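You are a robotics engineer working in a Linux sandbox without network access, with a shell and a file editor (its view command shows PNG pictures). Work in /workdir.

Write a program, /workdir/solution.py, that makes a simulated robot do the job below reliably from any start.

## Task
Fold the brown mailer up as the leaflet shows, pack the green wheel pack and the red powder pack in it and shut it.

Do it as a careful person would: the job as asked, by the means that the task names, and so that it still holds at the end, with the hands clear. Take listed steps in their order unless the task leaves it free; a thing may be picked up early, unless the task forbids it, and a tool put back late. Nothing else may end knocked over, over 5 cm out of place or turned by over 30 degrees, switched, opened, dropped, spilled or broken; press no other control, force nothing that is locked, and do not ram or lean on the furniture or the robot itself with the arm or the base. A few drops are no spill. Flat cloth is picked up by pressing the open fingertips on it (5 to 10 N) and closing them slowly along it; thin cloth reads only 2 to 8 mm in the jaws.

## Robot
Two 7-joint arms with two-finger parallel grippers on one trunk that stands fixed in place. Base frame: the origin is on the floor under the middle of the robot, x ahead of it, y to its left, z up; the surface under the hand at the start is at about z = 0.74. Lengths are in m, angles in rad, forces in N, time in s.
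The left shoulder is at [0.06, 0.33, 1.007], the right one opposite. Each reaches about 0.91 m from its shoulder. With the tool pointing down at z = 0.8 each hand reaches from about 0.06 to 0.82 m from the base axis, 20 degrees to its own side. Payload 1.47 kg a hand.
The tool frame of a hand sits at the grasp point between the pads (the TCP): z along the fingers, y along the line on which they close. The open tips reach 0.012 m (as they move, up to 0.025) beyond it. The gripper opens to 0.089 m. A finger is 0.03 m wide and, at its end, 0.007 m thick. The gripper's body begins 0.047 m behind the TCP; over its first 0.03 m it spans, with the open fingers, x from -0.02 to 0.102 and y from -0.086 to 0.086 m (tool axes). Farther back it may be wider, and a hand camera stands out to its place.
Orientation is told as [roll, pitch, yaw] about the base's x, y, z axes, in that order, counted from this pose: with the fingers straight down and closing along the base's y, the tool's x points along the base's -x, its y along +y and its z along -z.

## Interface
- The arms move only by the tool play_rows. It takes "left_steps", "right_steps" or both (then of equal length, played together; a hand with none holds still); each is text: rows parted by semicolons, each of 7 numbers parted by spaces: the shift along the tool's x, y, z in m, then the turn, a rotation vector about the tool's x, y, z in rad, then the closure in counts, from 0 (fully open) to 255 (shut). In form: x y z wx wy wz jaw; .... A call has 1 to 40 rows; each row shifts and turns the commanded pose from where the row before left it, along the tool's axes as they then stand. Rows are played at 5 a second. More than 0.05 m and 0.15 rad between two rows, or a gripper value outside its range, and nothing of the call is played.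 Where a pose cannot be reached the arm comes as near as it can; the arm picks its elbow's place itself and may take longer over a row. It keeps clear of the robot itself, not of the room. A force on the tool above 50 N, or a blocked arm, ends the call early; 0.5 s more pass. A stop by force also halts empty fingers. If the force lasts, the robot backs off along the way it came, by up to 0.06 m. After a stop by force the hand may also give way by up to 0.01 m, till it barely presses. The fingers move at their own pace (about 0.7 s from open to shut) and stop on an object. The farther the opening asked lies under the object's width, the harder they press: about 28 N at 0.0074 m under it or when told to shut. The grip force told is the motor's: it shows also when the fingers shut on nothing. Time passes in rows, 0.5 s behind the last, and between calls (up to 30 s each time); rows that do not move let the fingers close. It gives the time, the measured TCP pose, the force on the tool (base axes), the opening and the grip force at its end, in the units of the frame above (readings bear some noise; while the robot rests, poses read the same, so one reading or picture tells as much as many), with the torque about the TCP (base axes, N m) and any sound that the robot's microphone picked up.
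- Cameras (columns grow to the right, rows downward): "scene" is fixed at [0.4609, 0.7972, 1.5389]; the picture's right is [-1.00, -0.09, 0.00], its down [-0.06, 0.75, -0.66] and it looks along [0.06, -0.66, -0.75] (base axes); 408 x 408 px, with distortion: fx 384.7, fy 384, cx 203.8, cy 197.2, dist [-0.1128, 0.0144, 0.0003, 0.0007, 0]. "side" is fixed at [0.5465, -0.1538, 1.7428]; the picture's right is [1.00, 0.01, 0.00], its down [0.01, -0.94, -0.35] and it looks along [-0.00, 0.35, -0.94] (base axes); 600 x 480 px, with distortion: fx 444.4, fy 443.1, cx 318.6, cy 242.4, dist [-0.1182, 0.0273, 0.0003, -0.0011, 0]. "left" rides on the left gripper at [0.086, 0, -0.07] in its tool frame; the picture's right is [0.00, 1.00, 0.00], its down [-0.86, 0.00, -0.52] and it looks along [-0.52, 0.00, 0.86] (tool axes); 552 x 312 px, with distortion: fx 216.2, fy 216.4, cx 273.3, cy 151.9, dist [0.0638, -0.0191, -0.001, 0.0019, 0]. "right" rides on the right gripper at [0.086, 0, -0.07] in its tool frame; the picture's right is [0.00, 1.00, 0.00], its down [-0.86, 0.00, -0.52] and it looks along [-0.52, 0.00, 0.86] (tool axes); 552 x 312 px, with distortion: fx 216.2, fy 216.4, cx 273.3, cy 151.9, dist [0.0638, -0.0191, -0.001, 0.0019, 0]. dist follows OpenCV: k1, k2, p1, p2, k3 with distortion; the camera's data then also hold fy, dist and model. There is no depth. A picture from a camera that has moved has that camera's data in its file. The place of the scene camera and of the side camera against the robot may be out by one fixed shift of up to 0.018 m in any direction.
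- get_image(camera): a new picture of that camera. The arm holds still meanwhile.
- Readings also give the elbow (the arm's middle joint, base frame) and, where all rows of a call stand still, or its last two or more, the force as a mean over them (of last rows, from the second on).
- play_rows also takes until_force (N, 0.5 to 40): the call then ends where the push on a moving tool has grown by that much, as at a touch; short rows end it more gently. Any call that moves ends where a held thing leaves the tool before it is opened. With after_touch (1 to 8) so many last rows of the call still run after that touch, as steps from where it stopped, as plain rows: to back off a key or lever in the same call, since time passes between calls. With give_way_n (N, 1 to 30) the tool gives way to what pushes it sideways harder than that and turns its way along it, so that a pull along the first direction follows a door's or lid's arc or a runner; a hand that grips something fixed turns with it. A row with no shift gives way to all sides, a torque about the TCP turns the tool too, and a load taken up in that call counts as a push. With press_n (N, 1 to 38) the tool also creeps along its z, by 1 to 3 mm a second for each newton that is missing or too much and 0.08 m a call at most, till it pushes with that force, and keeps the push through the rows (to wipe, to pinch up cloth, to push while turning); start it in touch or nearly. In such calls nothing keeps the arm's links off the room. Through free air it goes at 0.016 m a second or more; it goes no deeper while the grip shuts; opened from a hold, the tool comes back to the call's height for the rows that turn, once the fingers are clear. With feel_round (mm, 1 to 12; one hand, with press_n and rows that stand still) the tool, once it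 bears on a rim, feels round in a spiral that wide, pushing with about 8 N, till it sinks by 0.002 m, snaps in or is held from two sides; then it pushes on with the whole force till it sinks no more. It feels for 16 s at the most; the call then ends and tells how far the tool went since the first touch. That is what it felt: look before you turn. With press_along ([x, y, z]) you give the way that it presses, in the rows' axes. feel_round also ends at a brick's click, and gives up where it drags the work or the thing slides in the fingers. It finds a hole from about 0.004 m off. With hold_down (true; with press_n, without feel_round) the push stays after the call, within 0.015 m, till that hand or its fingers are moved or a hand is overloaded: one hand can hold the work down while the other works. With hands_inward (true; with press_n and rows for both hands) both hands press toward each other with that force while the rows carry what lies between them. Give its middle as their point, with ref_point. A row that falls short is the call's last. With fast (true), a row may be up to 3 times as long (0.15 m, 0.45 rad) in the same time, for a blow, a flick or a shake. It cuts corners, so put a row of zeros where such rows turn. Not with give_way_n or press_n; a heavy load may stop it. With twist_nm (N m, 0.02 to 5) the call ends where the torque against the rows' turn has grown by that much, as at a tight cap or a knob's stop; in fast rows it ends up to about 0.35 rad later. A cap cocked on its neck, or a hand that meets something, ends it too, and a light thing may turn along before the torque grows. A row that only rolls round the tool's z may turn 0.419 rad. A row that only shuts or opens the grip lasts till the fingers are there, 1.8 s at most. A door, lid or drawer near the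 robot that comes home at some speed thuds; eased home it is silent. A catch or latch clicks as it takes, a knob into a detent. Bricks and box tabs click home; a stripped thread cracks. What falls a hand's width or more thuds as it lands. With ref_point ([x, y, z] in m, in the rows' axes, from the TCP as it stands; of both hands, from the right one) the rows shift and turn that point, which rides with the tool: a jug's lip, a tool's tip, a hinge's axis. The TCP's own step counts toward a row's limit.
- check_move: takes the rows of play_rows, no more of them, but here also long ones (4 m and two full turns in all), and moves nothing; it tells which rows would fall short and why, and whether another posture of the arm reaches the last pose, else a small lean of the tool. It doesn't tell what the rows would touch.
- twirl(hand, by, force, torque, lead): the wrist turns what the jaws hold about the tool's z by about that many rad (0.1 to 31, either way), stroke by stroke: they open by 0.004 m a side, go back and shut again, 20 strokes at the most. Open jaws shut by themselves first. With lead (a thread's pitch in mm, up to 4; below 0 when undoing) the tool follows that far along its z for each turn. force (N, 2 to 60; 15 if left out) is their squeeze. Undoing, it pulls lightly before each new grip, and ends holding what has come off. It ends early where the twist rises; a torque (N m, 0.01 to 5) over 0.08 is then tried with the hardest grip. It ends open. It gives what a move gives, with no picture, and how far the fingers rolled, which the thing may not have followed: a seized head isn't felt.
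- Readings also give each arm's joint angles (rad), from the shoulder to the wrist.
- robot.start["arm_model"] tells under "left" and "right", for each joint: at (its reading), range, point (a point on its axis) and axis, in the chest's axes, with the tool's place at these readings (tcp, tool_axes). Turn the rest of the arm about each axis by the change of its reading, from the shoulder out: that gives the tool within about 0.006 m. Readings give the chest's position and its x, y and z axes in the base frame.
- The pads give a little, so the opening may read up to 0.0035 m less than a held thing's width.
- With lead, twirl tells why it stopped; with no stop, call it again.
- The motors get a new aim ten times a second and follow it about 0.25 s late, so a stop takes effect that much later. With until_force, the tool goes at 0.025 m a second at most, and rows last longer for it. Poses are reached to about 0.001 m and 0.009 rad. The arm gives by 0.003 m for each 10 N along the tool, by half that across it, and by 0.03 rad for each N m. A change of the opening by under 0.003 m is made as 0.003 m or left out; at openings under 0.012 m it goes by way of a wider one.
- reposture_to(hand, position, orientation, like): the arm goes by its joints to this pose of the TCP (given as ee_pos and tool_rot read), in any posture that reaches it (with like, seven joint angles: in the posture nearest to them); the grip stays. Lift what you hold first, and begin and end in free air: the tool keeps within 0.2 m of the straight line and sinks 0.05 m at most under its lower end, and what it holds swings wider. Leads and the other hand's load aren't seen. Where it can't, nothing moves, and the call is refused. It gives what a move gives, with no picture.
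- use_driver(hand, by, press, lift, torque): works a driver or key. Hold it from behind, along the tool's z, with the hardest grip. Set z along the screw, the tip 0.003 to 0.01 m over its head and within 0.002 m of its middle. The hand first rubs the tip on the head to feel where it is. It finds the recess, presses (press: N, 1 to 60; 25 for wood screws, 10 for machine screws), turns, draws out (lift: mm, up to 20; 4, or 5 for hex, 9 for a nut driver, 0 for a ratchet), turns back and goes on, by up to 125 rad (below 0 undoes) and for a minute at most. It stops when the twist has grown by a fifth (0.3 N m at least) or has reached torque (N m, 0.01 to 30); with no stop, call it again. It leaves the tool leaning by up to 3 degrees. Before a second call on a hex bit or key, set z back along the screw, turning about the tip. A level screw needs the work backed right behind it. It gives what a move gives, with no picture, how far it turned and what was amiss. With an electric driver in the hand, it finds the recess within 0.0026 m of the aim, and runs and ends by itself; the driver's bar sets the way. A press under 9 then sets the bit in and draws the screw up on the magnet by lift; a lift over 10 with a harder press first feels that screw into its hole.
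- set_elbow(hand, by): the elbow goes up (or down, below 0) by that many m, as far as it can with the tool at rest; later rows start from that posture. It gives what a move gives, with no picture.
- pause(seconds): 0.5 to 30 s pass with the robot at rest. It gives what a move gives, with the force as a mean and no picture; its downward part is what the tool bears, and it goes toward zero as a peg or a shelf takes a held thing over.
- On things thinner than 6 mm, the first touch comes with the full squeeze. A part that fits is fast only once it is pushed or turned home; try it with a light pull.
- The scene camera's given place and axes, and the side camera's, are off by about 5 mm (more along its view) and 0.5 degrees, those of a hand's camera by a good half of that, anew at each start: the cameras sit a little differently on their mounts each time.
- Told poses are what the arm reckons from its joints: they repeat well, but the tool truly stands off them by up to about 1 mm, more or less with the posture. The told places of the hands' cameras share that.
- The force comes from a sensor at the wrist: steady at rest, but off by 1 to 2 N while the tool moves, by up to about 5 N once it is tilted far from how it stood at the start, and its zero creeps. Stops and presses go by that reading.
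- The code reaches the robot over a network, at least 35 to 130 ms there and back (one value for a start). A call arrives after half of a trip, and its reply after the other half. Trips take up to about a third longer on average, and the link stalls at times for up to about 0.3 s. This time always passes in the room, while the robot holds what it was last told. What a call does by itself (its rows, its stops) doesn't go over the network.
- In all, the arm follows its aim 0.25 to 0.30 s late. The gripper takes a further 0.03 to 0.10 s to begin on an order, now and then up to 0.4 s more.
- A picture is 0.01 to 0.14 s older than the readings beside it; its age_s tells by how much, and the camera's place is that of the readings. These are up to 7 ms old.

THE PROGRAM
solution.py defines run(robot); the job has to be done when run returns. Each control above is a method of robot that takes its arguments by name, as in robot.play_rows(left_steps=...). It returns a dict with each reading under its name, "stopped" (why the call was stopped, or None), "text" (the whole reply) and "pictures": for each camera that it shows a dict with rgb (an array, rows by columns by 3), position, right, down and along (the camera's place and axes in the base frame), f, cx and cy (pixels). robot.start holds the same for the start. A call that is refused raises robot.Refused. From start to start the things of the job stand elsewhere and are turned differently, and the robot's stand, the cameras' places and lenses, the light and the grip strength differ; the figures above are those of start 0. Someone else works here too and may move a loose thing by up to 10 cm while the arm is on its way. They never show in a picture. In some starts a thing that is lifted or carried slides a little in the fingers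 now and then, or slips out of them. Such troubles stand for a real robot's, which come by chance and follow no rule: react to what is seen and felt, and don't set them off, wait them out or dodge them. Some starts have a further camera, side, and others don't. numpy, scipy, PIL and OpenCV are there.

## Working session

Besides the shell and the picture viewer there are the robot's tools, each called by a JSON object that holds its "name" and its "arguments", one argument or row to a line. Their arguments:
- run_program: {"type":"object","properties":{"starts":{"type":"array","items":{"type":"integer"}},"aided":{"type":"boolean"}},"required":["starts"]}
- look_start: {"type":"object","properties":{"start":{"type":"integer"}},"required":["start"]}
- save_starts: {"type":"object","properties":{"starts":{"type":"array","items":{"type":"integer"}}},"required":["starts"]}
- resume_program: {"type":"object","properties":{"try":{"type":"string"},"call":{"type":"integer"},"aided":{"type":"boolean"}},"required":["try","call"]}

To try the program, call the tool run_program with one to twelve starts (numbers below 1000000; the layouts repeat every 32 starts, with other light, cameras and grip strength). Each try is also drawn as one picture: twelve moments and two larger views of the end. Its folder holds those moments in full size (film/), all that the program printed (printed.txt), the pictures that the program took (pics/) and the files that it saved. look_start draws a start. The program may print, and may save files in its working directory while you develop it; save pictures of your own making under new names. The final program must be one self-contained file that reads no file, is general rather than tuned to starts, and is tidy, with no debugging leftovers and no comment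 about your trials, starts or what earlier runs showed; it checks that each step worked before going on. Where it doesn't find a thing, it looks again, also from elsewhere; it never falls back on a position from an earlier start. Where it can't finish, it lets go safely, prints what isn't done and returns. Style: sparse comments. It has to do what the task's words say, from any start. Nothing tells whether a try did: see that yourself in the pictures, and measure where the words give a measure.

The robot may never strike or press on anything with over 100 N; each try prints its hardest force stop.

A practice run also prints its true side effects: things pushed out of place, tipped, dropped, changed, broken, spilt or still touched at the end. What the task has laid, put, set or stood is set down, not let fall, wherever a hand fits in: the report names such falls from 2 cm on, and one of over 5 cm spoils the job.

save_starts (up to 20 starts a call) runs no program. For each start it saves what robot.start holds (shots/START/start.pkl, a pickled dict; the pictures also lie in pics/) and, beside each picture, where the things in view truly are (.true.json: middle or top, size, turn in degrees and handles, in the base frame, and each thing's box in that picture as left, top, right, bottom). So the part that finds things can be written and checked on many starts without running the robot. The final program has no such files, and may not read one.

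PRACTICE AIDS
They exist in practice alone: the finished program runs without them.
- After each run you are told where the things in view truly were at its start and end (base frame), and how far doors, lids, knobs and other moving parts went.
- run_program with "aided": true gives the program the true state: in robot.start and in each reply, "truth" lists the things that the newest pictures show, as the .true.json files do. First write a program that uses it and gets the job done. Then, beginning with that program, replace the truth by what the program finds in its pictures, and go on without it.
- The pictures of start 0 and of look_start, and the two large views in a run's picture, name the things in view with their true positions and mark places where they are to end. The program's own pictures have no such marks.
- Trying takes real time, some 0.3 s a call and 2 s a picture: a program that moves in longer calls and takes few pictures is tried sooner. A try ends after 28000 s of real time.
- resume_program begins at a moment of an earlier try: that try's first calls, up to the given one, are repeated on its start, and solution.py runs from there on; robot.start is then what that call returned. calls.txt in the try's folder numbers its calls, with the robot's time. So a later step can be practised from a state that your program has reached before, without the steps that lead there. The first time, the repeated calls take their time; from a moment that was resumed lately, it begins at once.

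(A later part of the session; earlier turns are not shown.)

```bash
cd /workdir && cat src/a_base.py src/b_arms.py src/e_paths.py
```

```text
"""Folds a roll-end tuck-top mailer from its flat blank, packs two packs in it and shuts it.

Lengths are in mm and angles in degrees. The mailer's own frame lies under the middle of
its floor, with x toward the right side wall, y toward the lid and z up.
"""
from collections import defaultdict, namedtuple
from contextlib import suppress
from functools import partial

import cv2
import numpy as np
from numpy.lib.stride_tricks import sliding_window_view
from scipy.spatial.transform import Rotation

HANDS = ("left", "right")
SIDE = {"left": -1, "right": 1}
OTHER = {"left": "right", "right": "left"}
TABLE = 740.0
OPEN = 88.8
X, Y, UP = np.eye(3)

Pose = namedtuple("Pose", "p R gap")
ramp = np.interp


class Trouble(Exception):
    """A step did not work."""


def sn(a):
    return np.sin(np.radians(a))


def cs(a):
    return np.cos(np.radians(a))


def wrap(a):
    return (a + 180) % 360 - 180


def norm(v):
    return float(np.linalg.norm(v))


def vec(*values):
    return np.array(values, float)


def rot(axis, a):
    return cv2.Rodrigues(np.asarray(axis, float) * np.radians(a))[0]


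def rotvec(R):
    return Rotation.from_matrix(R).as_rotvec()


def facing(direction):
    """Tool axes with the fingers down and the camera toward a level direction."""
    x = np.asarray(direction, float) / norm(direction)
    return np.column_stack([x, np.cross(-UP, x), -UP])


def shifted(pose, by):
    return pose._replace(p=pose.p + by)


def reach(gap):
    """How far the fingertips stand beyond the TCP at this opening."""
    return np.sqrt(55 ** 2 - (gap / 2 - 9.3) ** 2) - 30


class Place:
    """A frame that lies on the table."""

    def __init__(self, x, y, yaw):
        self.o, self.yaw, self.R = vec(x, y, TABLE), yaw, rot(UP, yaw)

    def p(self, *point):
        return self.o + self.R @ vec(*point)

    def v(self, *direction):
        return self.R @ vec(*direction)

    def local(self, point):
        return (point - self.o) @ self.R

    def toward(self, goal, share):
        """The place that far along the way to goal, turning about the middle of the blank."""
        yaw = self.yaw + share * wrap(goal.yaw - self.yaw)
        o = self.p(0, 60, 0) * (1 - share) + goal.p(0, 60, 0) * share - rot(UP, yaw) @ (0, 60, 0)
        return Place(o[0], o[1], yaw)


# ---------------------------------------------------------------- the arms

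HOME_AXES = np.diag([-1., 1., -1.])


class Chain:
    """An arm's kinematics, to choose the posture in which it takes a pose."""

    def __init__(self, start, hand):
        model, chest = start["arm_model"][hand], np.array(start["chest position"])
        self.zero, self.limits = np.array(model["at"]), np.array(model["range"])
        self.points, self.tcp = (np.array(model["point"]) + chest) * 1000, (np.array(model["tcp"]) + chest) * 1000
        self.axes = [np.array(axis) / norm(axis) for axis in model["axis"]]
        self.tool = Rotation.from_matrix(np.array(model["tool_axes"]).T).as_matrix()

    def forward(self, joints):
        R, t, points, axes = np.eye(3), np.zeros(3), [], []
        for axis, point, change in zip(self.axes, self.points, joints - self.zero):
            points.append(R @ point + t)
            axes.append(R @ axis)
            turn = rot(axis, np.degrees(change))
            R, t = R @ turn, t + R @ (point - turn @ point)
        return R @ self.tcp + t, R @ self.tool, np.array(points), np.array(axes)

    def inverse(self, pose, joints):
        for _ in range(40):
            p, R, points, axes = self.forward(joints)
            error = np.r_[pose.p - p, 300 * cv2.Rodrigues(pose.R @ R.T)[0].ravel()]
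            if norm(error) < 0.1:
                break
            J = np.vstack([np.cross(axes, p - points).T, 300 * axes.T])
            step = J.T @ np.linalg.solve(J @ J.T + 100 * np.eye(6), error)
            joints = np.clip(joints + step * min(1, 0.25 / abs(step).max()), *self.limits.T)
        return joints, norm(error)

    def posture(self, pose, wrists=(-2, 0, 2), twist=0):
        """Joint angles with the elbow up and the upper arm twisted so, and what is then left of the way to the pose."""
        out = pose.p - self.points[0]
        results = []
        for wrist in wrists:
            joints = vec(np.arctan2(out[1], out[0]) * np.sign(self.axes[0][2]) - twist, 0.2, twist, 1.7, 0, 1.2, wrist)
            for _ in range(6):
                joints[2] += 0.7 * (twist - joints[2])
                joints, error = self.inverse(pose, joints)
            results.append((joints, error))
        return min(results, key=lambda r: r[1] + abs(r[0][2] - twist) + 0.3 * abs(r[0][4]) + 0.1 * abs(r[0][6]))


class Arms:
    """Moves by poses in the base frame."""

    def __init__(self, robot):
        self.robot, self.reply, self.clicks = robot, robot.start, 0
        self.chains = {hand: Chain(robot.start, hand) for hand in HANDS}
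        self.aim = {hand: self.pose(hand) for hand in HANDS}

    def pose(self, hand):
        R = Rotation.from_euler("xyz", self.reply[hand + "_tool_rot"]).as_matrix() @ HOME_AXES
        return Pose(np.array(self.reply[hand + "_ee_pos"]) * 1000, R, self.reply[hand + "_grip_width"] * 1000)

    def force(self, hand):
        return np.array(self.reply[hand + "_force"], float)

    def elbow(self, hand):
        return np.array(self.reply[hand + "_elbow"]) * 1000

    def wrist(self, hand):
        return self.reply[hand + "_joint angles"][6]

    def rows(self, hand, poses):
        before, rows = self.aim[hand], []
        for pose in poses:
            numbers = *(pose.p - before.p) @ before.R / 1000, *rotvec(before.R.T @ pose.R)
            closure = int(np.clip(round(255 * (1 - pose.gap / OPEN)), 0, 255))
            rows.append(" ".join(f"{v:.6f}" for v in numbers) + f" {closure}")
            before = pose
        return "; ".join(rows)

    def divided(self, hand, poses, step):
        before, way = self.aim[hand], []
        for pose in poses:
            turn = np.degrees(rotvec(before.R.T @ pose.R))
            n = max(1, int(np.ceil(max(norm(pose.p - before.p) / step, norm(turn) / 8.02) - 1e-6)))
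            way += [Pose(before.p + (pose.p - before.p) * i / n, before.R @ rot(turn, i / n), pose.gap)
                    for i in range(1, n + 1)]
            before = pose
        return way

    def play(self, ways, step=40, **options):
        """Moves the hands through their poses. Tells whether they were stopped on the way."""
        ways = {hand: self.divided(hand, poses, step) for hand, poses in ways.items()}
        length = max(map(len, ways.values()))
        ways = {hand: way + way[-1:] * (length - len(way)) for hand, way in ways.items()}
        for i in range(0, length, 40):
            self.reply = self.robot.play_rows(
                **{hand + "_steps": self.rows(hand, way[i:i + 40]) for hand, way in ways.items()}, **options)
            stopped, short = self.reply["stopped"], "short by" in self.reply["text"]
            self.clicks += self.reply["text"].count("click")
            for hand, way in ways.items():
                aim, now = way[i:i + 40][-1], self.pose(hand)
                if stopped or short or "press_n" in options:
                    aim = now._replace(gap=aim.gap)
                elif norm(self.force(hand)) < 1.5:
                    aim = Pose(aim.p + 0.4 * (now.p - aim.p), aim.R @ rot(np.degrees(rotvec(aim.R.T @ now.R)), 0.3),
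                               aim.gap)
                self.aim[hand] = aim
            if stopped and "held thing" in stopped:
                done = max(min(range(i, min(length, i + 40)), key=lambda k: norm(way[k].p - self.aim[hand].p))
                           for hand, way in ways.items())
                return self.play({hand: way[done:] for hand, way in ways.items()}, step, **options)
            if short:
                raise Trouble("a pose was out of reach")
            if stopped and "until_force" not in options:
                raise Trouble(f"the arm was stopped ({stopped})")
            if stopped:
                return True
        return False

    def move(self, hand, *poses, **options):
        return self.play({hand: poses}, **options)

    def shift(self, hand, by, **options):
        return self.move(hand, shifted(self.aim[hand], by), **options)

    def grip(self, hand, gap):
        self.move(hand, *[self.aim[hand]._replace(gap=gap)] * 3)

    def swing(self, hand, pose, **posture):
        """Goes to a pose in free air by the joints, so that the wrist may unwind."""
        joints, _ = self.chains[hand].posture(pose, **posture)
        angles = Rotation.from_matrix(pose.R @ HOME_AXES.T).as_euler("xyz")
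        self.reply = self.robot.reposture_to(hand=hand, position=(pose.p / 1000).tolist(),
                                             orientation=angles.tolist(), like=joints.tolist())
        if self.reply["stopped"]:
            self.aim[hand] = self.pose(hand)._replace(gap=self.aim[hand].gap)
            raise Trouble(f"the arm was stopped ({self.reply['stopped']})")
        self.aim[hand] = pose._replace(gap=self.aim[hand].gap)

    def touch(self, hand, depth, force=2.5):
        return self.shift(hand, -depth * UP, until_force=force, step=2)

    def pushing(self, hand, force, direction):
        return dict(press_n=force, press_along=(direction @ self.aim[hand].R).tolist())

    def hold_down(self, hand, force):
        """Presses straight down and keeps the push, with no load to the side."""
        unloaded = self.force(hand)
        if not self.touch(hand, 20):
            raise Trouble("nothing was felt under the hand")
        sideways = np.zeros(3)
        for rows in (7, 4, 4, 4):
            self.move(hand, *[shifted(self.aim[hand], sideways / 4)] * rows, hold_down=True,
                      **self.pushing(hand, force, -UP))
            sideways = (self.force(hand) - unloaded) * (1, 1, 0)
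            if norm(sideways) < 1.5:
                break

    def wait(self, seconds):
        self.reply = self.robot.pause(seconds=seconds)


# ---------------------------------------------------------------- paths
# They are told for the right hand in the mailer's frame; the left hand mirrors them.

def tool(camera, out=0, forward=0):
    """Tool axes. The camera stands behind (0), inside (90), in front (180) or outside (-90); the wrist leans."""
    return rot(X, forward) @ rot(Y, out) @ facing((-sn(camera), cs(camera), 0))


def tip(point, R, gap=0, offset=(0, 0, 0)):
    """The pose that puts the middle of the fingertips, or a point offset from it, at point."""
    return Pose(vec(*point) - R @ (vec(*offset) + (0, 0, reach(gap))), R, gap)


def tip_of(pose, offset=(0, 0, 0)):
    return pose.p + pose.R @ (vec(*offset) + (0, 0, reach(pose.gap)))


def steps(*marks):
    """Values from mark to mark: first, step, next mark, step, ..., last."""
    spans = zip(marks[::2], marks[1::2], marks[2::2])
    return [v for a, step, b in spans for v in np.arange(a, b - step / 100, step)] + [marks[-1]]


REST = tip((130, -20, 190), tool(-90, 4))
ASIDE = (270, -20, 170)

Hold = namedtuple("Hold", "point R gap force")
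HOLD_MIDDLE = Hold((5, 15, 3), tool(-90, 18, -5), 0, 22)
HOLD_FLAP = Hold((170, 0, 3), tool(-90, 10), 64, 20)
HOLD_FLOOR = Hold((35, 0, 3), tool(-90, 6), 0, 20)
HOLD_WALL = Hold((87, -8, 65), tool(-90, 8, 3), 0, 18)
HOLD_TRAY = Hold((94, 0, 63), tool(-90, 22), 0, 22)


def pad(outward, point, lean, roll=0, yaw=0, along=0, up=0):
    """The outer finger's pad of the open hand at a panel's edge, which faces outward."""
    edge = np.cross(UP, outward)
    R = rot(UP, -yaw) @ rot(edge, lean) @ rot(outward, -roll) @ facing(edge)
    return tip(point, R, 50, (-along, 25, -up))


def pry_path(outward, edge, length, top):
    """One corner of the pad lifts the edge by friction, then the other corner gets under it."""
    def arc(z):
        return z * UP - outward * (length - np.sqrt(length ** 2 - z ** 2))

    way = [pad(outward, edge + arc(z), ramp(z, [2, 13], [6, 16]), ramp(z, [2, 13], [0, 18]), 5, 14)
           for z in steps(1.3, 1.3, 13)]
    way += [pad(outward, edge + arc(13), 16, 18, yaw, 14) for yaw in (3.3, 1.5)]
    low = tip_of(way[-1], (14, 25, -6)) - arc(9)
    way += [pad(outward, low + arc(9), 16, 18, yaw, -14, 6) for yaw in (-0.7, -3)]
    return way + [pad(outward, low + arc(z), ramp(z, [9, 20], [16, 30]), ramp(z, [12, top], [18, 6]), -3, -14, 6)
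                  for z in np.arange(10.4, top + 0.1, 1.45)]


def on_panel(crease, outward, angle, distance):
    """A point of the outer face of a panel that is folded up by angle."""
    return (outward * (crease + distance * cs(angle) + 1.5 * sn(angle))
            + UP * (1.5 + distance * sn(angle) - 1.5 * cs(angle)))


def front_pose(angle):
    across = X * ramp(angle, [30, 90], [43, 58])
    if angle <= 60:
        return pad(-Y, across + on_panel(54, -Y, angle, 62.7), 30, up=ramp(angle, [30, 45], [6, 9]))
    return pad(-Y, across + on_panel(54, -Y, angle, 53.7), 30)


def flap_pose(angle):
    if angle <= 60:
        return pad(X, on_panel(83.3, X, angle, 130), 30, up=ramp(angle, [15, 40], [6, 13]))
    return pad(X, on_panel(83.3, X, angle, 117), 30)


WING_NORMAL = vec(0.34, 0.94, 0) / norm((0.34, 0.94))
WING_CORNER = (-15, -5.5, 0)
WING_EDGE = vec(78.7, 212.9, 0.6)


def wing_tool(yaw, back=0, roll=0):
    return rot(UP, yaw) @ rot(np.cross(UP, WING_NORMAL), back) @ rot(WING_NORMAL, roll) @ facing(WING_NORMAL)


def wing_edge_pose(edge, wall, lid, R, below=0, into=0):
    """A fingertip's corner at the wing's far edge, with the back wall and the lid folded by these angles."""
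    x, y, z = edge
    return tip((x, 54 + 63 * cs(wall) + (y - 117) * cs(wall + lid) - into,
                z + 63 * sn(wall) + (y - 117) * sn(wall + lid) - below), R, 0, WING_CORNER)


def back_pose(edge, wall, lid, below=None, into=None):
    angle = wall + lid
    R = wing_tool(ramp(angle, [30, 70], [-4, 15]), ramp(angle, [40, 90], [15, 5]), 32)
    return wing_edge_pose(edge, wall, lid, R, ramp(angle, [50, 90], [0, 8]) if below is None else below,
                          ramp(angle, [16, 30], [0.7, 0]) if into is None else into)


def behind(point, normal, R):
    """The shut fingers' inner edge pushing on a face with that normal."""
    return tip(point, R, 0, (-15, -6 * np.clip(4 * normal @ R[:, 1], -1, 1), 0))


def ear_pose(end, wall, angle, clear=0):
    """end is 1 for the back ear and -1 for the front ear; wall is the fold of the wall that it hangs on."""
    if end > 0:
        R = tool(-90, ramp(angle, [66, 102], [35, 21]), ramp(angle, [10, 55, 100, 144], [0, 28, 28, 22]))
    else:
        R = tool(-90, 18, ramp(angle, [60, 120], [0, -6]))
    upward, inward = vec(0, end * cs(wall), sn(wall)), vec(0, -end * sn(wall), cs(wall))
    along, normal = X * cs(angle) + inward * sn(angle), X * sn(angle) - inward * cs(angle)
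    return behind(vec(80, end * 54, 1.5) + upward * ramp(angle, [30, 100], [24 + 2 * end, 17])
                  + along * ramp(angle, [60, 100, 140], [34, 36, 38]) + normal * (1.5 + clear), normal, R)


def lead(x, z, out, gap, yaw=0):
    """The inner finger's pad at the side wall, the other finger outside it."""
    return tip((x, -12, z), tool(180 + yaw, out, 7), gap, (0, gap / 2, 0))


def upright_pose(angle):
    return lead(92.3 + 132 * cs(angle), ramp(angle, [30, 60, 80, 90], [56, 104, 114, 113]), 8, 66,
                ramp(angle, [40, 80], [-22, 0]))


def roll_pose(angle):
    """The inner finger rolls the inner wall over the outer one, which the other finger backs."""
    distance = ramp(angle, [0, 60, 90, 135, 158, 180], [42, 52, 55, 53, 58, 51])
    x = 83.3 - 6.7 * sn(angle / 2) - distance * sn(angle) + 1.5 * cs(angle) + ramp(angle, [80, 100], [6, 0])
    z = (64.5 + 6.7 * cs(angle / 2) + distance * cs(angle) + 1.5 * sn(angle)
         + ramp(angle, [0, 60, 120, 180], [0, 2, 2, 0]))
    gap = ramp(angle, [90, 150, 160, 180], [4, 6, 5, -1]) + 86 - x if angle >= 90 else 66
    return lead(x, z, ramp(angle, [105, 155, 160, 180], [9, -7, -7, 3]), gap)


def curled_pose(angle, clear=0):
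    """The outer finger raises a side wall that has sprung back; the inner one stays over its inner wall."""
    gap = ramp(angle, [55, 90], [86, 70])
    R = tool(180, ramp(angle, [45, 90], [35, 25]), 7)
    return tip(on_panel(83.3, X, angle, 50) + (clear, -12, 0), R, gap, (0, -gap / 2, 0))


def ears_pose(z, lean, gap):
    """The pads on either side of the free ends of both ears."""
    return tip((81, ramp(z, [25, 90], [2, -18]), z), tool(180, 0, lean))._replace(gap=gap)


PACK_LEAN = 15


def put_pose(pack, z, gap, aside=0):
    """Over the hand's half of the tray; the wrist leans in, so that the knuckles clear the side wall."""
    point = ramp(z, [30, 100], [31, 20]) + aside, ramp(z, [20, 60, 100], [3, -3, -15]), z
    return tip(point, tool(180, -16, PACK_LEAN), pack.width)._replace(gap=gap)


def pinch_pose(z, gap, y=-54):
    return tip((32, y, z), tool(-90, 18))._replace(gap=gap)


def wing_pose(angle, clear=0):
    R = tool(-90, ramp(angle, [30, 100], [25, 15]), ramp(angle, [10, 55, 110, 156], [0, 14, 14, 25]))
    along, normal = vec(cs(angle), -sn(angle), 0), vec(sn(angle), cs(angle), 0)
    crease = vec(72, ramp(angle, [0, 24, 90, 150], [56, 50, 53, 60]), 114)
    return behind(crease + 42 * along + normal * (1.5 + clear), normal, R)


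def on_lid(ajar, distance):
    """(y, z) of a point on the outside of the lid, which stands ajar by that angle."""
    return vec(54 - distance * cs(ajar) + 1.5 * sn(ajar), 64.5 + distance * sn(ajar) + 1.5 * cs(ajar))


def on_tuck(ajar, fold, distance):
    a = ajar - fold
    return vec(54 - 105 * cs(ajar) - distance * cs(a) + 1.5 * sn(a), 64.5 + 105 * sn(ajar) + distance * sn(a) + 1.5 * cs(a))


def heel(point, lean=0):
    """The back edge of the shut fingertips at (y, z)."""
    return tip((8, *point), tool(0, 8, lean), 0, (15, 0, 0))


def tuck_edge_pose(fold):
    ajar = ramp(fold, [44, 64, 78, 88, 98, 115, 132], [3, 11, 20, 30, 39, 44, 48])
    return heel(on_tuck(ajar, fold, 57) - (0, 10), ramp(fold, [90, 132], [0, 10]))


def astride(front, back):
    """One fingertip at each of two points (y, z)."""
    d = back - front
    return tip((5, *front), tool(-90, 18, np.degrees(np.arctan2(d[1], d[0]))), norm(d), (15, norm(d) / 2, 0))


def squeeze_pose(ajar, fold):
    return astride(on_tuck(ajar, fold, 34), on_lid(ajar, 70))


def shut_pose(ajar):
    return astride(on_lid(ajar, 70) + (-66, ramp(ajar, [0, 24], [4, -12])), on_lid(ajar, 70))
```

```bash
cd /workdir && cat src/c_model.py src/d_vision.py; cat exp/x24.py; cat b.sh x.sh
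```

```text
# ---------------------------------------------------------------- the mailer

Panel = namedtuple("Panel", "parent crease axis corners rim tangents")


def panel(parent, crease, axis, outline):
    outline = np.array(outline, float)
    rim, tangents = [], []
    for a, b in zip(outline, np.roll(outline, -1, 0)):
        n = max(1, round(norm(b - a) / 6))
        rim += [a + (b - a) * (i + .5) / n for i in range(n)]
        tangents += [(*(b - a) / norm(b - a), 0)] * n

    def faces(points):
        return np.array([(x, y, z) for z in (-1.5, 1.5) for x, y in points])

    return Panel(parent, vec(*crease, 0), vec(*axis, 0), faces(outline), faces(rim), np.array(tangents * 2))


def blank():
    """The panels as they lie flat, each after the one that it hangs on."""
    def whole(half):
        return half + [(-x, y) for x, y in half[::-1]]

    corner = [(45.5 + 22 * cs(a), 256.5 + 22 * sn(a)) for a in (0, 22, 45, 68, 90)]
    panels = {"floor": panel(None, (0, 0), (1, 0), whole([(83.3, -54), (83.3, 54)])),
              "front": panel("floor", (0, -54), (-1, 0), whole([(81, -54), (81, -116.7), (10, -116.7), (6, -108)])),
              "back": panel("floor", (0, 54), (1, 0), whole([(81, 54), (81, 117)])),
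              "lid": panel("back", (0, 117), (1, 0), whole([(72.5, 117), (72.5, 222)])),
              "tuck": panel("lid", (0, 222), (1, 0), whole([(67.5, 222)] + corner))}
    ear = [(80, 58), (127, 58), (130, 61), (130, 98.7), (106, 112.8), (80, 114.7)]
    tabbed = [(153, 51.3), (214.3, 48.2), (214.3, 37), (217, 36), (217, 19), (214.3, 18)]
    sides = {"front ear": ("front", [(x, -y) for x, y in ear]),
             "back ear": ("back", ear),
             "wing": ("lid", [(72, 118.5), (87, 123.3), (101.5, 133), (114.6, 147.5), (125.7, 164.2), (125.7, 195.7), (72, 215)]),
             "outer": ("floor", [(83.3, -55.3), (146.3, -55.3), (146.3, 55.3), (83.3, 55.3)]),
             "top": ("outer", [(146.3, -51.5), (153, -51.5), (153, 51.5), (146.3, 51.5)]),
             "inner": ("top", [(x, -y) for x, y in tabbed] + tabbed[::-1])}
    for hand, s in SIDE.items():
        for name, (parent, outline) in sides.items():
            parent = (hand, parent) if parent in sides else parent
            panels[hand, name] = panel(parent, (s * outline[0][0], 0), (0, -s), [(s * x, y) for x, y in outline])
    return panels


PANELS = blank()


def panel_frames(state):
    """Where each panel's flat coordinates lie in the base frame; state holds the place and the folds."""
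    frames = {None: (rot(UP, state["yaw"]), vec(state["x"], state["y"], TABLE + 1.5))}
    for name, part in PANELS.items():
        R, t = frames[part.parent]
        fold = rot(part.axis, state[name])
        frames[name] = R @ fold, t + R @ (part.crease - fold @ part.crease)
    return [(part, *frames[name]) for name, part in PANELS.items()]


def rim_points(state, along=0):
    return np.vstack([(part.rim + along * part.tangents) @ R.T + t for part, R, t in panel_frames(state)])


def solids(state):
    return [part.corners @ R.T + t for part, R, t in panel_frames(state)]


def cuboid(x, y, z):
    return np.array([(a, b, c) for a in x for b in y for c in z], float)


# ---------------------------------------------------------------- seeing

CARD_TINT = 0.39        # log(red / blue) of the card against the table


def arm_solids(pose, elbow):
    """Convex pieces that cover a hand and its forearm."""
    tip, half = reach(pose.gap), pose.gap / 2
    parts = [cuboid((-75, 40), (-50, 50), (-150, -68))]
    for s in (-1, 1):
        parts.append(cuboid((-16, 16), (s * half, s * (half + 11)), (tip + 1, tip - 36)))
        parts.append(np.vstack([cuboid((-20, 20), (s * half, s * (half + 18)), (tip - 36,)),
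                                cuboid((-20, 20), (s * half / 2, s * (half + 28)), (tip - 61,))]))
        parts.append(cuboid((-20, 20), (0, s * (half + 36)), (tip - 66, -70)))
    parts += [cuboid((-55, 55), (-55, 55), (z, z - 60)) for z in (-150, -210, -270)]
    parts.append(cuboid((37, 106), (-23, 23), (-150, -53)))
    parts = [points @ pose.R.T + pose.p for points in parts]
    return parts + [c + cuboid(*[(-60, 60)] * 3) for c in np.linspace(pose.p - 300 * pose.R[:, 2], elbow, 6)]


class View:
    """A picture of a hand's camera, sorted into card, not card and unknown."""

    def __init__(self, picture, hand, hidden, table_colour=None):
        self.hand = hand
        self.p = np.array(picture["position"]) * 1000
        self.R = np.column_stack([picture[axis] for axis in ("right", "down", "along")])
        self.f, self.c = vec(picture["f"], picture.get("fy", picture["f"])), vec(picture["cx"], picture["cy"])
        self.shape = picture["rgb"].shape[:2]
        K = np.array([[self.f[0], 0, self.c[0]], [0, self.f[1], self.c[1]], [0, 0, 1]])
        rgb = cv2.undistort(np.float32(picture["rgb"]), K, np.array(picture.get("dist", np.zeros(5))))
        rgb = cv2.GaussianBlur(rgb, (0, 0), 0.6) + 1
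        self.free = self.draw([s for s in hidden if self.depth(s).min() > 20], defaultdict(float)) == 0
        self.free = cv2.erode(np.uint8(self.free & (rgb.max(2) > 12)), np.ones((7, 7)), borderValue=0) > 0

        rows, columns = np.indices(self.shape)
        self.ground = self.on_plane(np.dstack([columns, rows]), TABLE, defaultdict(float))
        x, y = self.ground[..., 0], self.ground[..., 1]
        self.over_table = (x > 405) & (x < 780) & (abs(y) < 530)
        colour = np.log(rgb[..., :2] / rgb[..., 1:])
        self.table_colour = self.plain_colour(colour, rgb) if table_colour is None else table_colour
        red, yellow = np.moveaxis(colour - self.table_colour, 2, 0)
        self.brightness = np.log(rgb.mean(2))
        self.hue = 0.6 * red - 0.4 * yellow
        self.card = np.float32(np.clip((red + yellow) / CARD_TINT, 0, 1))
        self.bare = np.float32(rgb[..., 2] - rgb[..., 0] * np.exp(-CARD_TINT - self.table_colour.sum()))
        self.known = self.free & (abs(self.hue) < 0.09) & (rgb.max(2) > 35)
        self.evidence = np.where(self.card > 0.6, self.over_table, -1. * (self.card < 0.4)) * self.known

    def plain_colour(self, colour, rgb):
        """The table's colour: the commonest one that is not the card's."""
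        sample = colour[self.free & self.over_table & (rgb.max(2) > 50)]
        tint = sample.sum(1)
        table = tint < np.percentile(tint, 25) + CARD_TINT / 3
        return np.median(sample[table], 0)

    def axes(self, state):
        error = vec(*(state[self.hand, i] for i in range(6)))
        return self.p + self.R @ error[:3], self.R @ rot(error[3:], 1)

    def depth(self, points):
        return (points - self.p) @ self.R[:, 2]

    def project(self, points, state):
        p, R = self.axes(state)
        q = (points - p) @ R
        return q[..., :2] / np.maximum(q[..., 2:], 15) * self.f + self.c

    def on_plane(self, pixels, z, state):
        p, R = self.axes(state)
        rays = ((pixels - self.c) / self.f) @ R[:, :2].T + R[:, 2]
        return p + rays * (z - p[2]) / np.minimum(rays[..., 2:], -1e-3)

    def draw(self, pieces, state, scale=1):
        mask = np.zeros((self.shape[0] * scale, self.shape[1] * scale), np.uint8)
        for points in pieces:
            pixels = (self.project(points, state) + .5) * scale - .5
            cv2.fillConvexPoly(mask, cv2.convexHull(np.int32(np.round(pixels * 8))), 1, shift=3)
        return mask

    def lookup(self, image, pixels, scale=1):
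        u, v = np.moveaxis(np.int32((pixels + .5) * scale + 1), -1, 0)
        return np.pad(image, 1)[np.clip(v, 0, image.shape[0] + 1), np.clip(u, 0, image.shape[1] + 1)]

    def edges(self, state, span):
        """The rim points on the model's outline, their normals, and how far off the card's edge is seen."""
        pixels = self.project(rim_points(state), state)
        normals = (self.project(rim_points(state, 1), state) - pixels) @ [[0, 1], [-1, 0]]
        normals /= np.linalg.norm(normals, axis=1, keepdims=True) + 1e-9
        mask = self.draw(solids(state), state, 3)
        normals[self.lookup(mask, pixels + 0.7 * normals, 3) > 0] *= -1
        inside = [self.lookup(mask, pixels + d * normals, 3) > 0 for d in (-2.5, -1, 0.7, 2, 3.5)]
        chosen = np.flatnonzero(inside[0] & inside[1] & ~np.any(inside[2:], 0) & self.lookup(self.known, pixels))
        if not len(chosen):
            return chosen, normals[chosen], np.zeros(0)
        steps = np.arange(-span - 3, span + 3.1, .5)
        lines = np.float32(pixels[chosen, None] + steps[:, None] * normals[chosen, None])
        known = self.lookup(self.known, lines)
        card, bare = (sliding_window_view(np.where(known, cv2.remap(image, lines, None, cv2.INTER_LINEAR), np.nan), 13, 1)
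                      for image in (self.card, self.bare))
        inner, outer = bare[..., :2].mean(2), bare[..., -2:].mean(2)
        offsets = steps[6:-6] + (6.5 - 13 * (bare.mean(2) - inner) / np.maximum(outer - inner, 1)) / 2
        drop = card[..., :3].mean(2) - card[..., -3:].mean(2)
        fits = (drop > 0.55) & (abs(offsets - steps[6:-6]) < 0.3)
        nearest = np.where(fits, abs(offsets), np.inf).argmin(1)
        rows = np.arange(len(chosen))
        return chosen, normals[chosen], np.where(fits[rows, nearest], offsets[rows, nearest], np.nan)


def fit(views, state, spreads, spans=(16, 10, 6, 4, 3, 3)):
    """Moves the values named in spreads until the model's outline lies on the card's edges."""
    keys, prior, state = list(spreads), state, state.copy()
    stiffness = np.diag([spreads[k] ** -2. for k in keys])
    for span in spans:
        trials = [defaultdict(float, {**state, k: state[k] + 0.1}) for k in keys]
        here, moved = rim_points(state), [rim_points(trial) for trial in trials]
        rows, gaps = [], []
        for view in views:
            chosen, normals, offsets = view.edges(state, span)
            seen = np.isfinite(offsets)
            chosen, base = chosen[seen], view.project(here[chosen[seen]], state)
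            rows.append(np.column_stack([((view.project(points[chosen], trial) - base) * normals[seen]).sum(1) / 0.1
                                         for points, trial in zip(moved, trials)]))
            gaps.append(offsets[seen])
        J, gaps = np.vstack(rows), np.concatenate(gaps)
        pull = stiffness @ [prior[k] - state[k] for k in keys]
        step = np.zeros(len(keys))
        for _ in range(5):
            weighted = J.T / (1 + ((gaps - J @ step) / (span / 4)) ** 2) ** 2 / 2
            step = np.linalg.solve(weighted @ J + stiffness, weighted @ gaps + pull)
        for k, change in zip(keys, step):
            state[k] += change
    return state


def agreement(views, state):
    """The share of the model's outline that lies on an edge, and how many points of it do."""
    offsets = np.concatenate([view.edges(state, 3)[2] for view in views])
    good = int((abs(offsets) < 1.5).sum())
    return good / max(1, len(offsets)), good


def coverage(views, state):
    return sum(view.evidence[view.draw(solids(state), state) > 0].sum() for view in views)


def scan(views, state, name, angles):
    """The fold that covers most card and least table; of equals, the one nearest to that expected."""
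    return max(angles, key=lambda a: coverage(views, defaultdict(float, {**state, name: a})) - abs(a - state[name]))


def search(views, state, centre, radius, turn):
    """Places round centre at which the model falls on card, best first."""
    level = defaultdict(float, {**state, "x": 0, "y": 0, "yaw": 0})
    points = np.vstack([(s - s.mean(0)) * k + s.mean(0) for s in solids(level) for k in (.85, .4)])[::2]
    rng = np.random.default_rng(0)
    places = centre + rng.uniform(-1, 1, (12000, 3)) * (radius, radius, turn)
    for spread in (12, 6, 3, 0):
        x, y, c, s = places[:, :1], places[:, 1:2], cs(places[:, 2:]), sn(places[:, 2:])
        world = np.dstack([x + c * points[:, 0] - s * points[:, 1], y + s * points[:, 0] + c * points[:, 1],
                           np.broadcast_to(points[:, 2], (len(places), len(points)))])
        score = sum(view.lookup(view.evidence, view.project(world, state)).sum(1) for view in views)
        best = []
        for place in places[np.argsort(-score)[:1500]]:
            if len(best) < 8 and all(norm((place - b) * (1, 1, 2)) > 40 for b in best):
                best.append(place)
        places = np.repeat(best, 150, 0) + rng.normal(0, 1, (150 * len(best), 3)) * (spread, spread, spread / 2)
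    return [defaultdict(float, {**state, "x": x, "y": y, "yaw": wrap(yaw)}) for x, y, yaw in best[:3]]


Pack = namedtuple("Pack", "name length width height hue")
PACKS = {"right": Pack("red powder pack", 72, 42, 18, 0.2), "left": Pack("green wheel pack", 80, 48, 20, -0.13)}


def find_pack(view, state, pack):
    """Where a pack lies, from its coloured sides and the band and print on its top, and how many pixels tell so."""
    x, y = view.ground[..., 0], view.ground[..., 1]
    colour = np.float32(view.hue / pack.hue * (view.free & (view.card > 0.2) & (x > 250) & (x < 800) & (abs(y) < 620)))
    colour = cv2.morphologyEx(cv2.morphologyEx(colour, cv2.MORPH_OPEN, np.ones((2, 2))), cv2.MORPH_CLOSE, np.ones((5, 5)))
    count, _, stats, centres = cv2.connectedComponentsWithStats(np.uint8(colour > 1))
    contrast = cv2.morphologyEx(view.brightness, cv2.MORPH_GRADIENT, np.ones((5, 5)))
    evidence = np.float32(np.dstack([np.clip(2 * colour - 1, -1, 1), np.minimum(contrast, 0.5)]) * view.free[..., None])
    padded = np.pad(evidence, ((60, 60), (60, 60), (0, 0)))
    length, width = (-pack.length / 2, pack.length / 2), (-pack.width / 2, pack.width / 2)
    shapes = cuboid(length, width, (0, pack.height)), cuboid(length, (width[0] + 11.5, width[1]), (pack.height,))

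    def drawn(guess):
        """The coloured and the printed part."""
        place = Place(*guess)
        whole, printed = (view.draw([points @ place.R.T + place.o], state) for points in shapes)
        return np.dstack([whole > printed, printed > 0])

    def score(guess):
        return evidence[drawn(guess)].sum()

    def matched(pixel, yaw):
        for _ in range(2):
            template = np.float32(drawn((*view.on_plane(pixel, TABLE + pack.height, state)[:2], yaw)))
            pixel = pixel + cv2.minMaxLoc(cv2.matchTemplate(padded, template, cv2.TM_CCORR))[3] - 60
        return vec(*view.on_plane(pixel, TABLE + pack.height, state)[:2], yaw)

    def improved(guess):
        for step in (4, 2, 1):
            for _ in range(8):
                better = max([guess, *(guess + step * d for d in np.vstack([np.eye(3), -np.eye(3)]))], key=score)
                if better is guess:
                    break
                guess = better
        return guess

    blobs = 1 + np.argsort(-stats[1:count, cv2.CC_STAT_AREA])[:2]
    guesses = [matched(centres[blob], yaw) for blob in blobs for yaw in range(0, 360, 15)]
    for guess in sorted(map(improved, sorted(guesses, key=score)[-4:]), key=score, reverse=True):
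        coloured = evidence[drawn(guess)[..., 0], 0]
        if coloured.sum() > max(25, 0.3 * len(coloured)):
            return Place(*guess), coloured.sum()
    return None, 0

K = ("F", "B", "ro", "rt", "ri")
def body(job):
    st = pickle.load(open("/workdir/runs/066_start2/looks.pkl", "rb"))[24]["after"]
    job.state.update(st); L, R = job.hands; L.holding = "ears"
    job.arms.aim["left"] = L.world(ears_pose(6, 9, 0))
    R.turn_to(lead(225, 150, 8, 66, -22))
    R.move(lead(225, 56, 8, 66, -22), *map(upright_pose, steps(30, 4, 90)))
    R.move(*map(roll_pose, steps(5, 5, 165))); note(job, "165", *K)
    job.state.update({("right", "outer"): 90, ("right", "top"): 80, ("right", "inner"): 100})
    R.move(*[lead(45, 30, 10, 70)] * 3, lead(45, 90, 10, 70)); R.rest(); job.release_ears(L)
    try: job.latch_wall(R, 2)
    except Trouble as t: log("T trouble", t)
    job.review([("right", "outer"), "front", "back"]); job.roll_right_wall()

def run(robot):
    mid(robot, "066_start2", 8, 187, body, dict(left=0, right=0))
#!/bin/bash
# b.sh "args of debug_run"
cd /workdir; cat src/[a-g]_*.py src/dbg.py > solution.py; printf "\n\ndef run(robot):\n    debug_run(robot, $1)\n" >> solution.py; python3 -c "import solution"
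#!/bin/bash
# x.sh file : src + dbg + experiment file (defines run)
cd /workdir; cat src/[a-g]_*.py src/dbg.py $1 > solution.py; python3 -c "import solution"
```

```bash
cd /workdir && cat src/dbg.py; cat sm.py last.sh; ls runs | tail -8; cat runs/071*/printed.txt | cut -c1-220 | tail -50
```

```text
# ================================================================ debug tail (development only)
import builtins, os, pickle, sys, time, traceback
np.set_printoptions(precision=1, suppress=True, linewidth=220)
_log = open("log.txt", "w") if os.path.exists(".link") else None
def log(*a):
    builtins.print(*a, file=_log, flush=True)
def print(*a):
    builtins.print(*a); log("!!", *a)
    if sys.exc_info()[0]: log("!!   at " + " > ".join("%s:%d" % (f.name, f.lineno) for f in traceback.extract_tb(sys.exc_info()[2])[1:]))

NAMES = {"front wall": "front", "back wall": "back", "lid": "lid", "tuck flap": "tuck"}
for _h in HANDS:
    NAMES.update({f"{_h} front ear": (_h, "front ear"), f"{_h} back ear": (_h, "back ear"), f"{_h} outer wall": (_h, "outer"),
                  f"{_h} wall top": (_h, "top"), f"{_h} inner wall": (_h, "inner"), f"{_h} lid wing": (_h, "wing")})
def short(k):
    return k[0].upper() if isinstance(k, str) else k[0][0] + "".join(w[0] for w in k[1].split())

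def true_state(things):
    T = {t["name"].replace("brown mailer ", ""): t for t in things}
    if "brown mailer" not in T: return {}
    m = T["brown mailer"]; out = {NAMES[k]: t["now"] for k, t in T.items() if k in NAMES}
    pts = [((0, 0), m["centre"][:2])]
    for k, t in T.items():
        k = NAMES.get(k)
        if k in ("front", "back") or k and k[1] == "outer": pts.append((PANELS[k].crease[:2], t["pivot"][:2]))
        elif k and k[1] in ("top", "inner") and t["pivot"][2] < .7425: pts.append((PANELS[k].crease[:2], t["pivot"][:2]))
    a, b = np.array([p[0] for p in pts], float), np.array([p[1] for p in pts]) * 1000
    da, db = a - a.mean(0), b - b.mean(0); w = 80. ** 2
    yaw = np.degrees(np.arctan2((da[:, 0] * db[:, 1] - da[:, 1] * db[:, 0]).sum() + w * sn(m["yaw"]), (da * db).sum() + w * cs(m["yaw"])))
    o = b.mean(0) - rot(UP, yaw)[:2, :2] @ a.mean(0)
    if "lid" in T and "back" not in out:
        d = Place(*o, yaw).local(np.array(T["lid"]["pivot"]) * 1000); out["back"] = np.degrees(np.arctan2(d[2] - 1.5, d[1] - 54))
    return dict(out, x=o[0], y=o[1], yaw=yaw, tilt=m["tilt"])

class Spy:
    """counts calls, keeps the newest truth"""
    def __init__(self, robot, calls=0):
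        self.r, self.calls, self.start, self.Refused = robot, calls, robot.start, robot.Refused
        self.things = robot.start.get("truth", []); self.reply = robot.start; self.pics = []
    def __getattr__(self, name):
        def call(**k):
            self.calls += 1
            try: r = getattr(self.r, name)(**k)
            except self.r.Refused as e: log("  REFUSED", name, str(e)[:300]); raise
            self.reply = r; self.things = r.get("truth", self.things)
            extra = [l[:160] for l in r["text"].split("\n") if not l.startswith(("t:", "left_", "right_", "chest", "stops so far", "hardest press", "picture", "left joints", "right joints")) and "as much as was asked" not in l and l.strip()]
            if extra and name != "get_image": log("  >> c%d" % self.calls, extra)
            if name == "get_image": self.pics.append((self.calls, k["camera"], r))
            return r
        return call


def tips(job, hands=None):
    out = ""
    for h in hands or job.hands:
        out += " %s%s F%s" % (h.name[0], tip_of(h.pose()), h.mirror @ job.box.R.T @ job.arms.force(h.name))
        if .5 < h.opening() < 87: out += " w%.1f" % h.opening()
        if h.name == "right": out += " E%d J%d" % (job.arms.elbow("right")[1], 57.3 * job.arms.reply["right_joint angles"][5])
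    return out

def true_text(spy, job):
    T = true_state(spy.things)
    if not T: return "-"
    e = job.box.local(vec(T["x"], T["y"], TABLE))
    return "e(%.1f %.1f %.1f)%s " % (-e[0], -e[1], wrap(job.state["yaw"] - T["yaw"]), " TILT%d" % T["tilt"] if T["tilt"] > 1 else "") + " ".join(
        "%s%.0f" % (short(k), T[k]) for k in PANELS if k in T and abs(T[k]) > 1.5)

def pack_text(spy, job):
    return " ".join("%s%s y%.0f%s" % (t["name"][0], job.box.local(np.array(t["centre"]) * 1000), wrap(t["yaw"] - job.box.yaw), " TILT%d" % t["tilt"] if t["tilt"] > 2 else "") for t in spy.things if "pack" in t["name"])

ALL_VIEWS = []
def instrument(job, spy, looks):
    job.all = []; survey = job.survey; finder = globals()["find_pack"]
    def survey2():
        try: survey()
        finally: log(" S c%d %s | %s | %s" % (spy.calls, " ".join("%.2f/%d" % agreement([v], job.state) for v in job.all), true_text(spy, job), pack_text(spy, job)))
    def finder2(view, state, pack):
        place, score = finder(view, state, pack); T = [t for t in view.record["truth"] or [] if t["name"] == pack.name]
        if T and (place or view.p[2] < 930): log(" P c%d %s %s true(%.0f %.0f %.0f y%.0f t%.0f)" % (view.record["call"], pack.name[0], "e(%.0f %.0f %.0f) s%d" % (*(place.o - 1000 * np.array(T[0]["centre"]))[:2], wrap(place.yaw - T[0]["yaw"]), score) if place else "none", *1000 * np.array(T[0]["centre"]), T[0]["yaw"], T[0]["tilt"]))
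        return place, score
    job.survey = survey2; globals()["find_pack"] = finder2
    look, view, play = job.look, job.view, job.arms.play
    def view2(name):
        v = view(name); c, _, r = spy.pics[-1]
        v.record = dict(call=c, hand=name, pic=r["pictures"][name], truth=r.get("truth"), colour=v.table_colour,
                        hidden=[p for h in HANDS for p in arm_solids(job.arms.pose(h), job.arms.elbow(h))]); job.seen.append(v)
        v.record["state"] = dict(job.state); ALL_VIEWS.append(v.record); job.all.append(v); del job.all[:-8]
        return v
    def look2(*hands, **k):
        before = job.state.copy(); job.seen = []
        try: return look(*hands, **k)
        finally:
            views = job.seen; T = true_state(spy.things)
            looks.append(dict(before=dict(before), after=dict(job.state), views=[v.record for v in views], args=k))
            est = " ".join("%s%.0f%s" % (short(n), job.state[n], "/%.0f" % T[n] if n in T else "") for n in PANELS
                           if n in (k.get("changed") or {}) or (n in T and abs(job.state[n] - T[n]) > 4) or (n in ("front", "back") and job.state[n] > 5))
            log(" L%d c%d t%.0f %s ag%.2f/%d at(%.0f %.0f %.0f) %s | %s" % (len(looks) - 1, spy.calls, job.arms.reply["t"], "".join(v.hand[0] for v in views), *agreement(views, job.state),
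                job.state["x"], job.state["y"], job.state["yaw"], true_text(spy, job).split(")")[0] + ")" + (" TILT" if T.get("tilt", 0) > 1 else ""), est))
    def play2(ways, *a, **k):
        try: return play(ways, *a, **k)
        finally: log("   . c%d t%.0f n%d%s%s | %s" % (spy.calls, job.arms.reply["t"], max(len(w) for w in ways.values()), " STOP" if job.arms.reply["stopped"] else "", tips(job), true_text(spy, job)))
    job.seen = []; job.look, job.view, job.arms.play = look2, view2, play2

def snapshot(job):
    return dict(clicks=job.arms.clicks, state=dict(job.state), colours=job.colours, packs={h: p and (*p.o[:2], p.yaw) for h, p in job.packs.items()}, aim={h: tuple(a) for h, a in job.arms.aim.items()},
                holding=[next((k for k, v in globals().items() if k.startswith("HOLD_") and v is h.holding), h.holding) for h in job.hands], reply={k: v for k, v in job.arms.reply.items() if k != "pictures"})

def debug_run(robot, resume=None, last=99, retry=False):
    """resume: (run folder, step index)"""
    first = 0; spy = Spy(robot); start = robot.start
    if resume:
        first = resume[1]; saved = pickle.load(open(f"/workdir/runs/{resume[0]}/job{first}.pkl", "rb"))
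        start = spy.start = saved["start"]; spy.calls = saved["calls"]
    job = Job(spy); looks = []
    if resume:
        job.state.update(saved["state"]); job.colours = saved["colours"]; job.packs = {h: p and Place(*p) for h, p in saved["packs"].items()}
        job.arms.aim = {h: Pose(*a) for h, a in saved["aim"].items()}; job.arms.reply = saved["reply"]; job.arms.clicks = saved.get("clicks", 0)
        for h, k in zip(job.hands, saved["holding"]): h.holding = globals().get(k, k) if k else None
    instrument(job, spy, looks); summary = "done"
    try:
        for i, (name, step, folds) in list(enumerate(job.plan()))[first:last + 1]:
            pickle.dump(dict(snapshot(job), start={k: v for k, v in start.items() if k != "pictures"}, calls=spy.calls), open(f"job{i}.pkl", "wb"))
            log("== %d %s c%d t%.0f %s" % (i, name, spy.calls, job.arms.reply["t"], pack_text(spy, job)))
            if not retry: step()
            elif not job.do(name, step, folds): raise Trouble("given up")
        pickle.dump(dict(snapshot(job), start={k: v for k, v in start.items() if k != "pictures"}, calls=spy.calls), open(f"job{i + 1}.pkl", "wb"))
    except Exception as e:
        summary = "FAIL %d %s: %s" % (i, name, str(e)[:200])
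        log("".join(traceback.format_tb(e.__traceback__)[1:-1]) if isinstance(e, Trouble) else traceback.format_exc())
        spy.get_image(camera="scene")
    log("== END c%d t%.0f %s | %s %s" % (spy.calls, job.arms.reply["t"], summary, true_text(spy, job), pack_text(spy, job)))
    pickle.dump(looks, open("looks.pkl", "wb")); pickle.dump([r for r in ALL_VIEWS if not any(r is v for l in looks for v in l["views"])], open("views.pkl", "wb"))


def mid(robot, run, index, call, body, gaps=None):
    """runs body(job) from any call of a run, with the place taken from the truth"""
    def step(job):
        job.robot.calls = call; job.arms.reply = robot.start
        job.arms.aim = {h: job.arms.pose(h) for h in HANDS}
        for h, g in (gaps or {}).items(): job.arms.aim[h] = job.arms.aim[h]._replace(gap=g)
        job.state.update({k: v for k, v in true_state(robot.start["truth"]).items() if k != "tilt"})
        body(job)
    plan = Job.plan
    Job.plan = lambda job: (plan(job) + [None] * 3)[:index] + [("experiment", lambda: step(job), None)]
    debug_run(robot, resume=(run, index))

def note(job, tag, *keys):
    T = true_state(job.robot.things)
    log("T %s c%d%s | %s" % (tag, job.robot.calls, tips(job), " ".join("%s%.1f" % (short(k), T[k]) for k in PANELS if k in T and short(k) in keys)))
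#!/usr/bin/env python3
"""sm.py run-prefix : short summary of the logs"""
import sys, glob, re
for d in sorted(glob.glob(f"/workdir/runs/{sys.argv[1]}*/")):
    try: L = open(d + "log.txt").read().split("\n")
    except FileNotFoundError: print(d, "no log"); continue
    errs = [(max(abs(float(v)) for v in m.group(3).split()[:2]), abs(float(m.group(3).split()[2])), float(m.group(2)), m.group(1)) for l in L for m in [re.match(r" (L\d+) .* ag([\d.]+)/.* e\(([^)]*)\)", l)] if m]
    print("##", d.split("/")[-2], "clicks", sum(l.count("click") for l in L), *(["xy%.1f@%s yaw%.1f@%s ag%.2f@%s" % (max(errs)[0], max(errs)[3], max(errs, key=lambda e: e[1])[1], max(errs, key=lambda e: e[1])[3], min(errs, key=lambda e: e[2])[2], min(errs, key=lambda e: e[2])[3])] if errs else []))
    for l in L:
        if l.startswith(("== END", "  REFUSED", "!!")) or l.startswith("  >>") and "held thing" not in l and "click" not in l and "push" not in l: print("  ", l[:230])
#!/bin/bash
ls -d /workdir/runs/*/ | sort -V | tail -1
066_start0
066_start1
066_start2
067_start1
068_start2
069_start2
070_start2
071_start2
```

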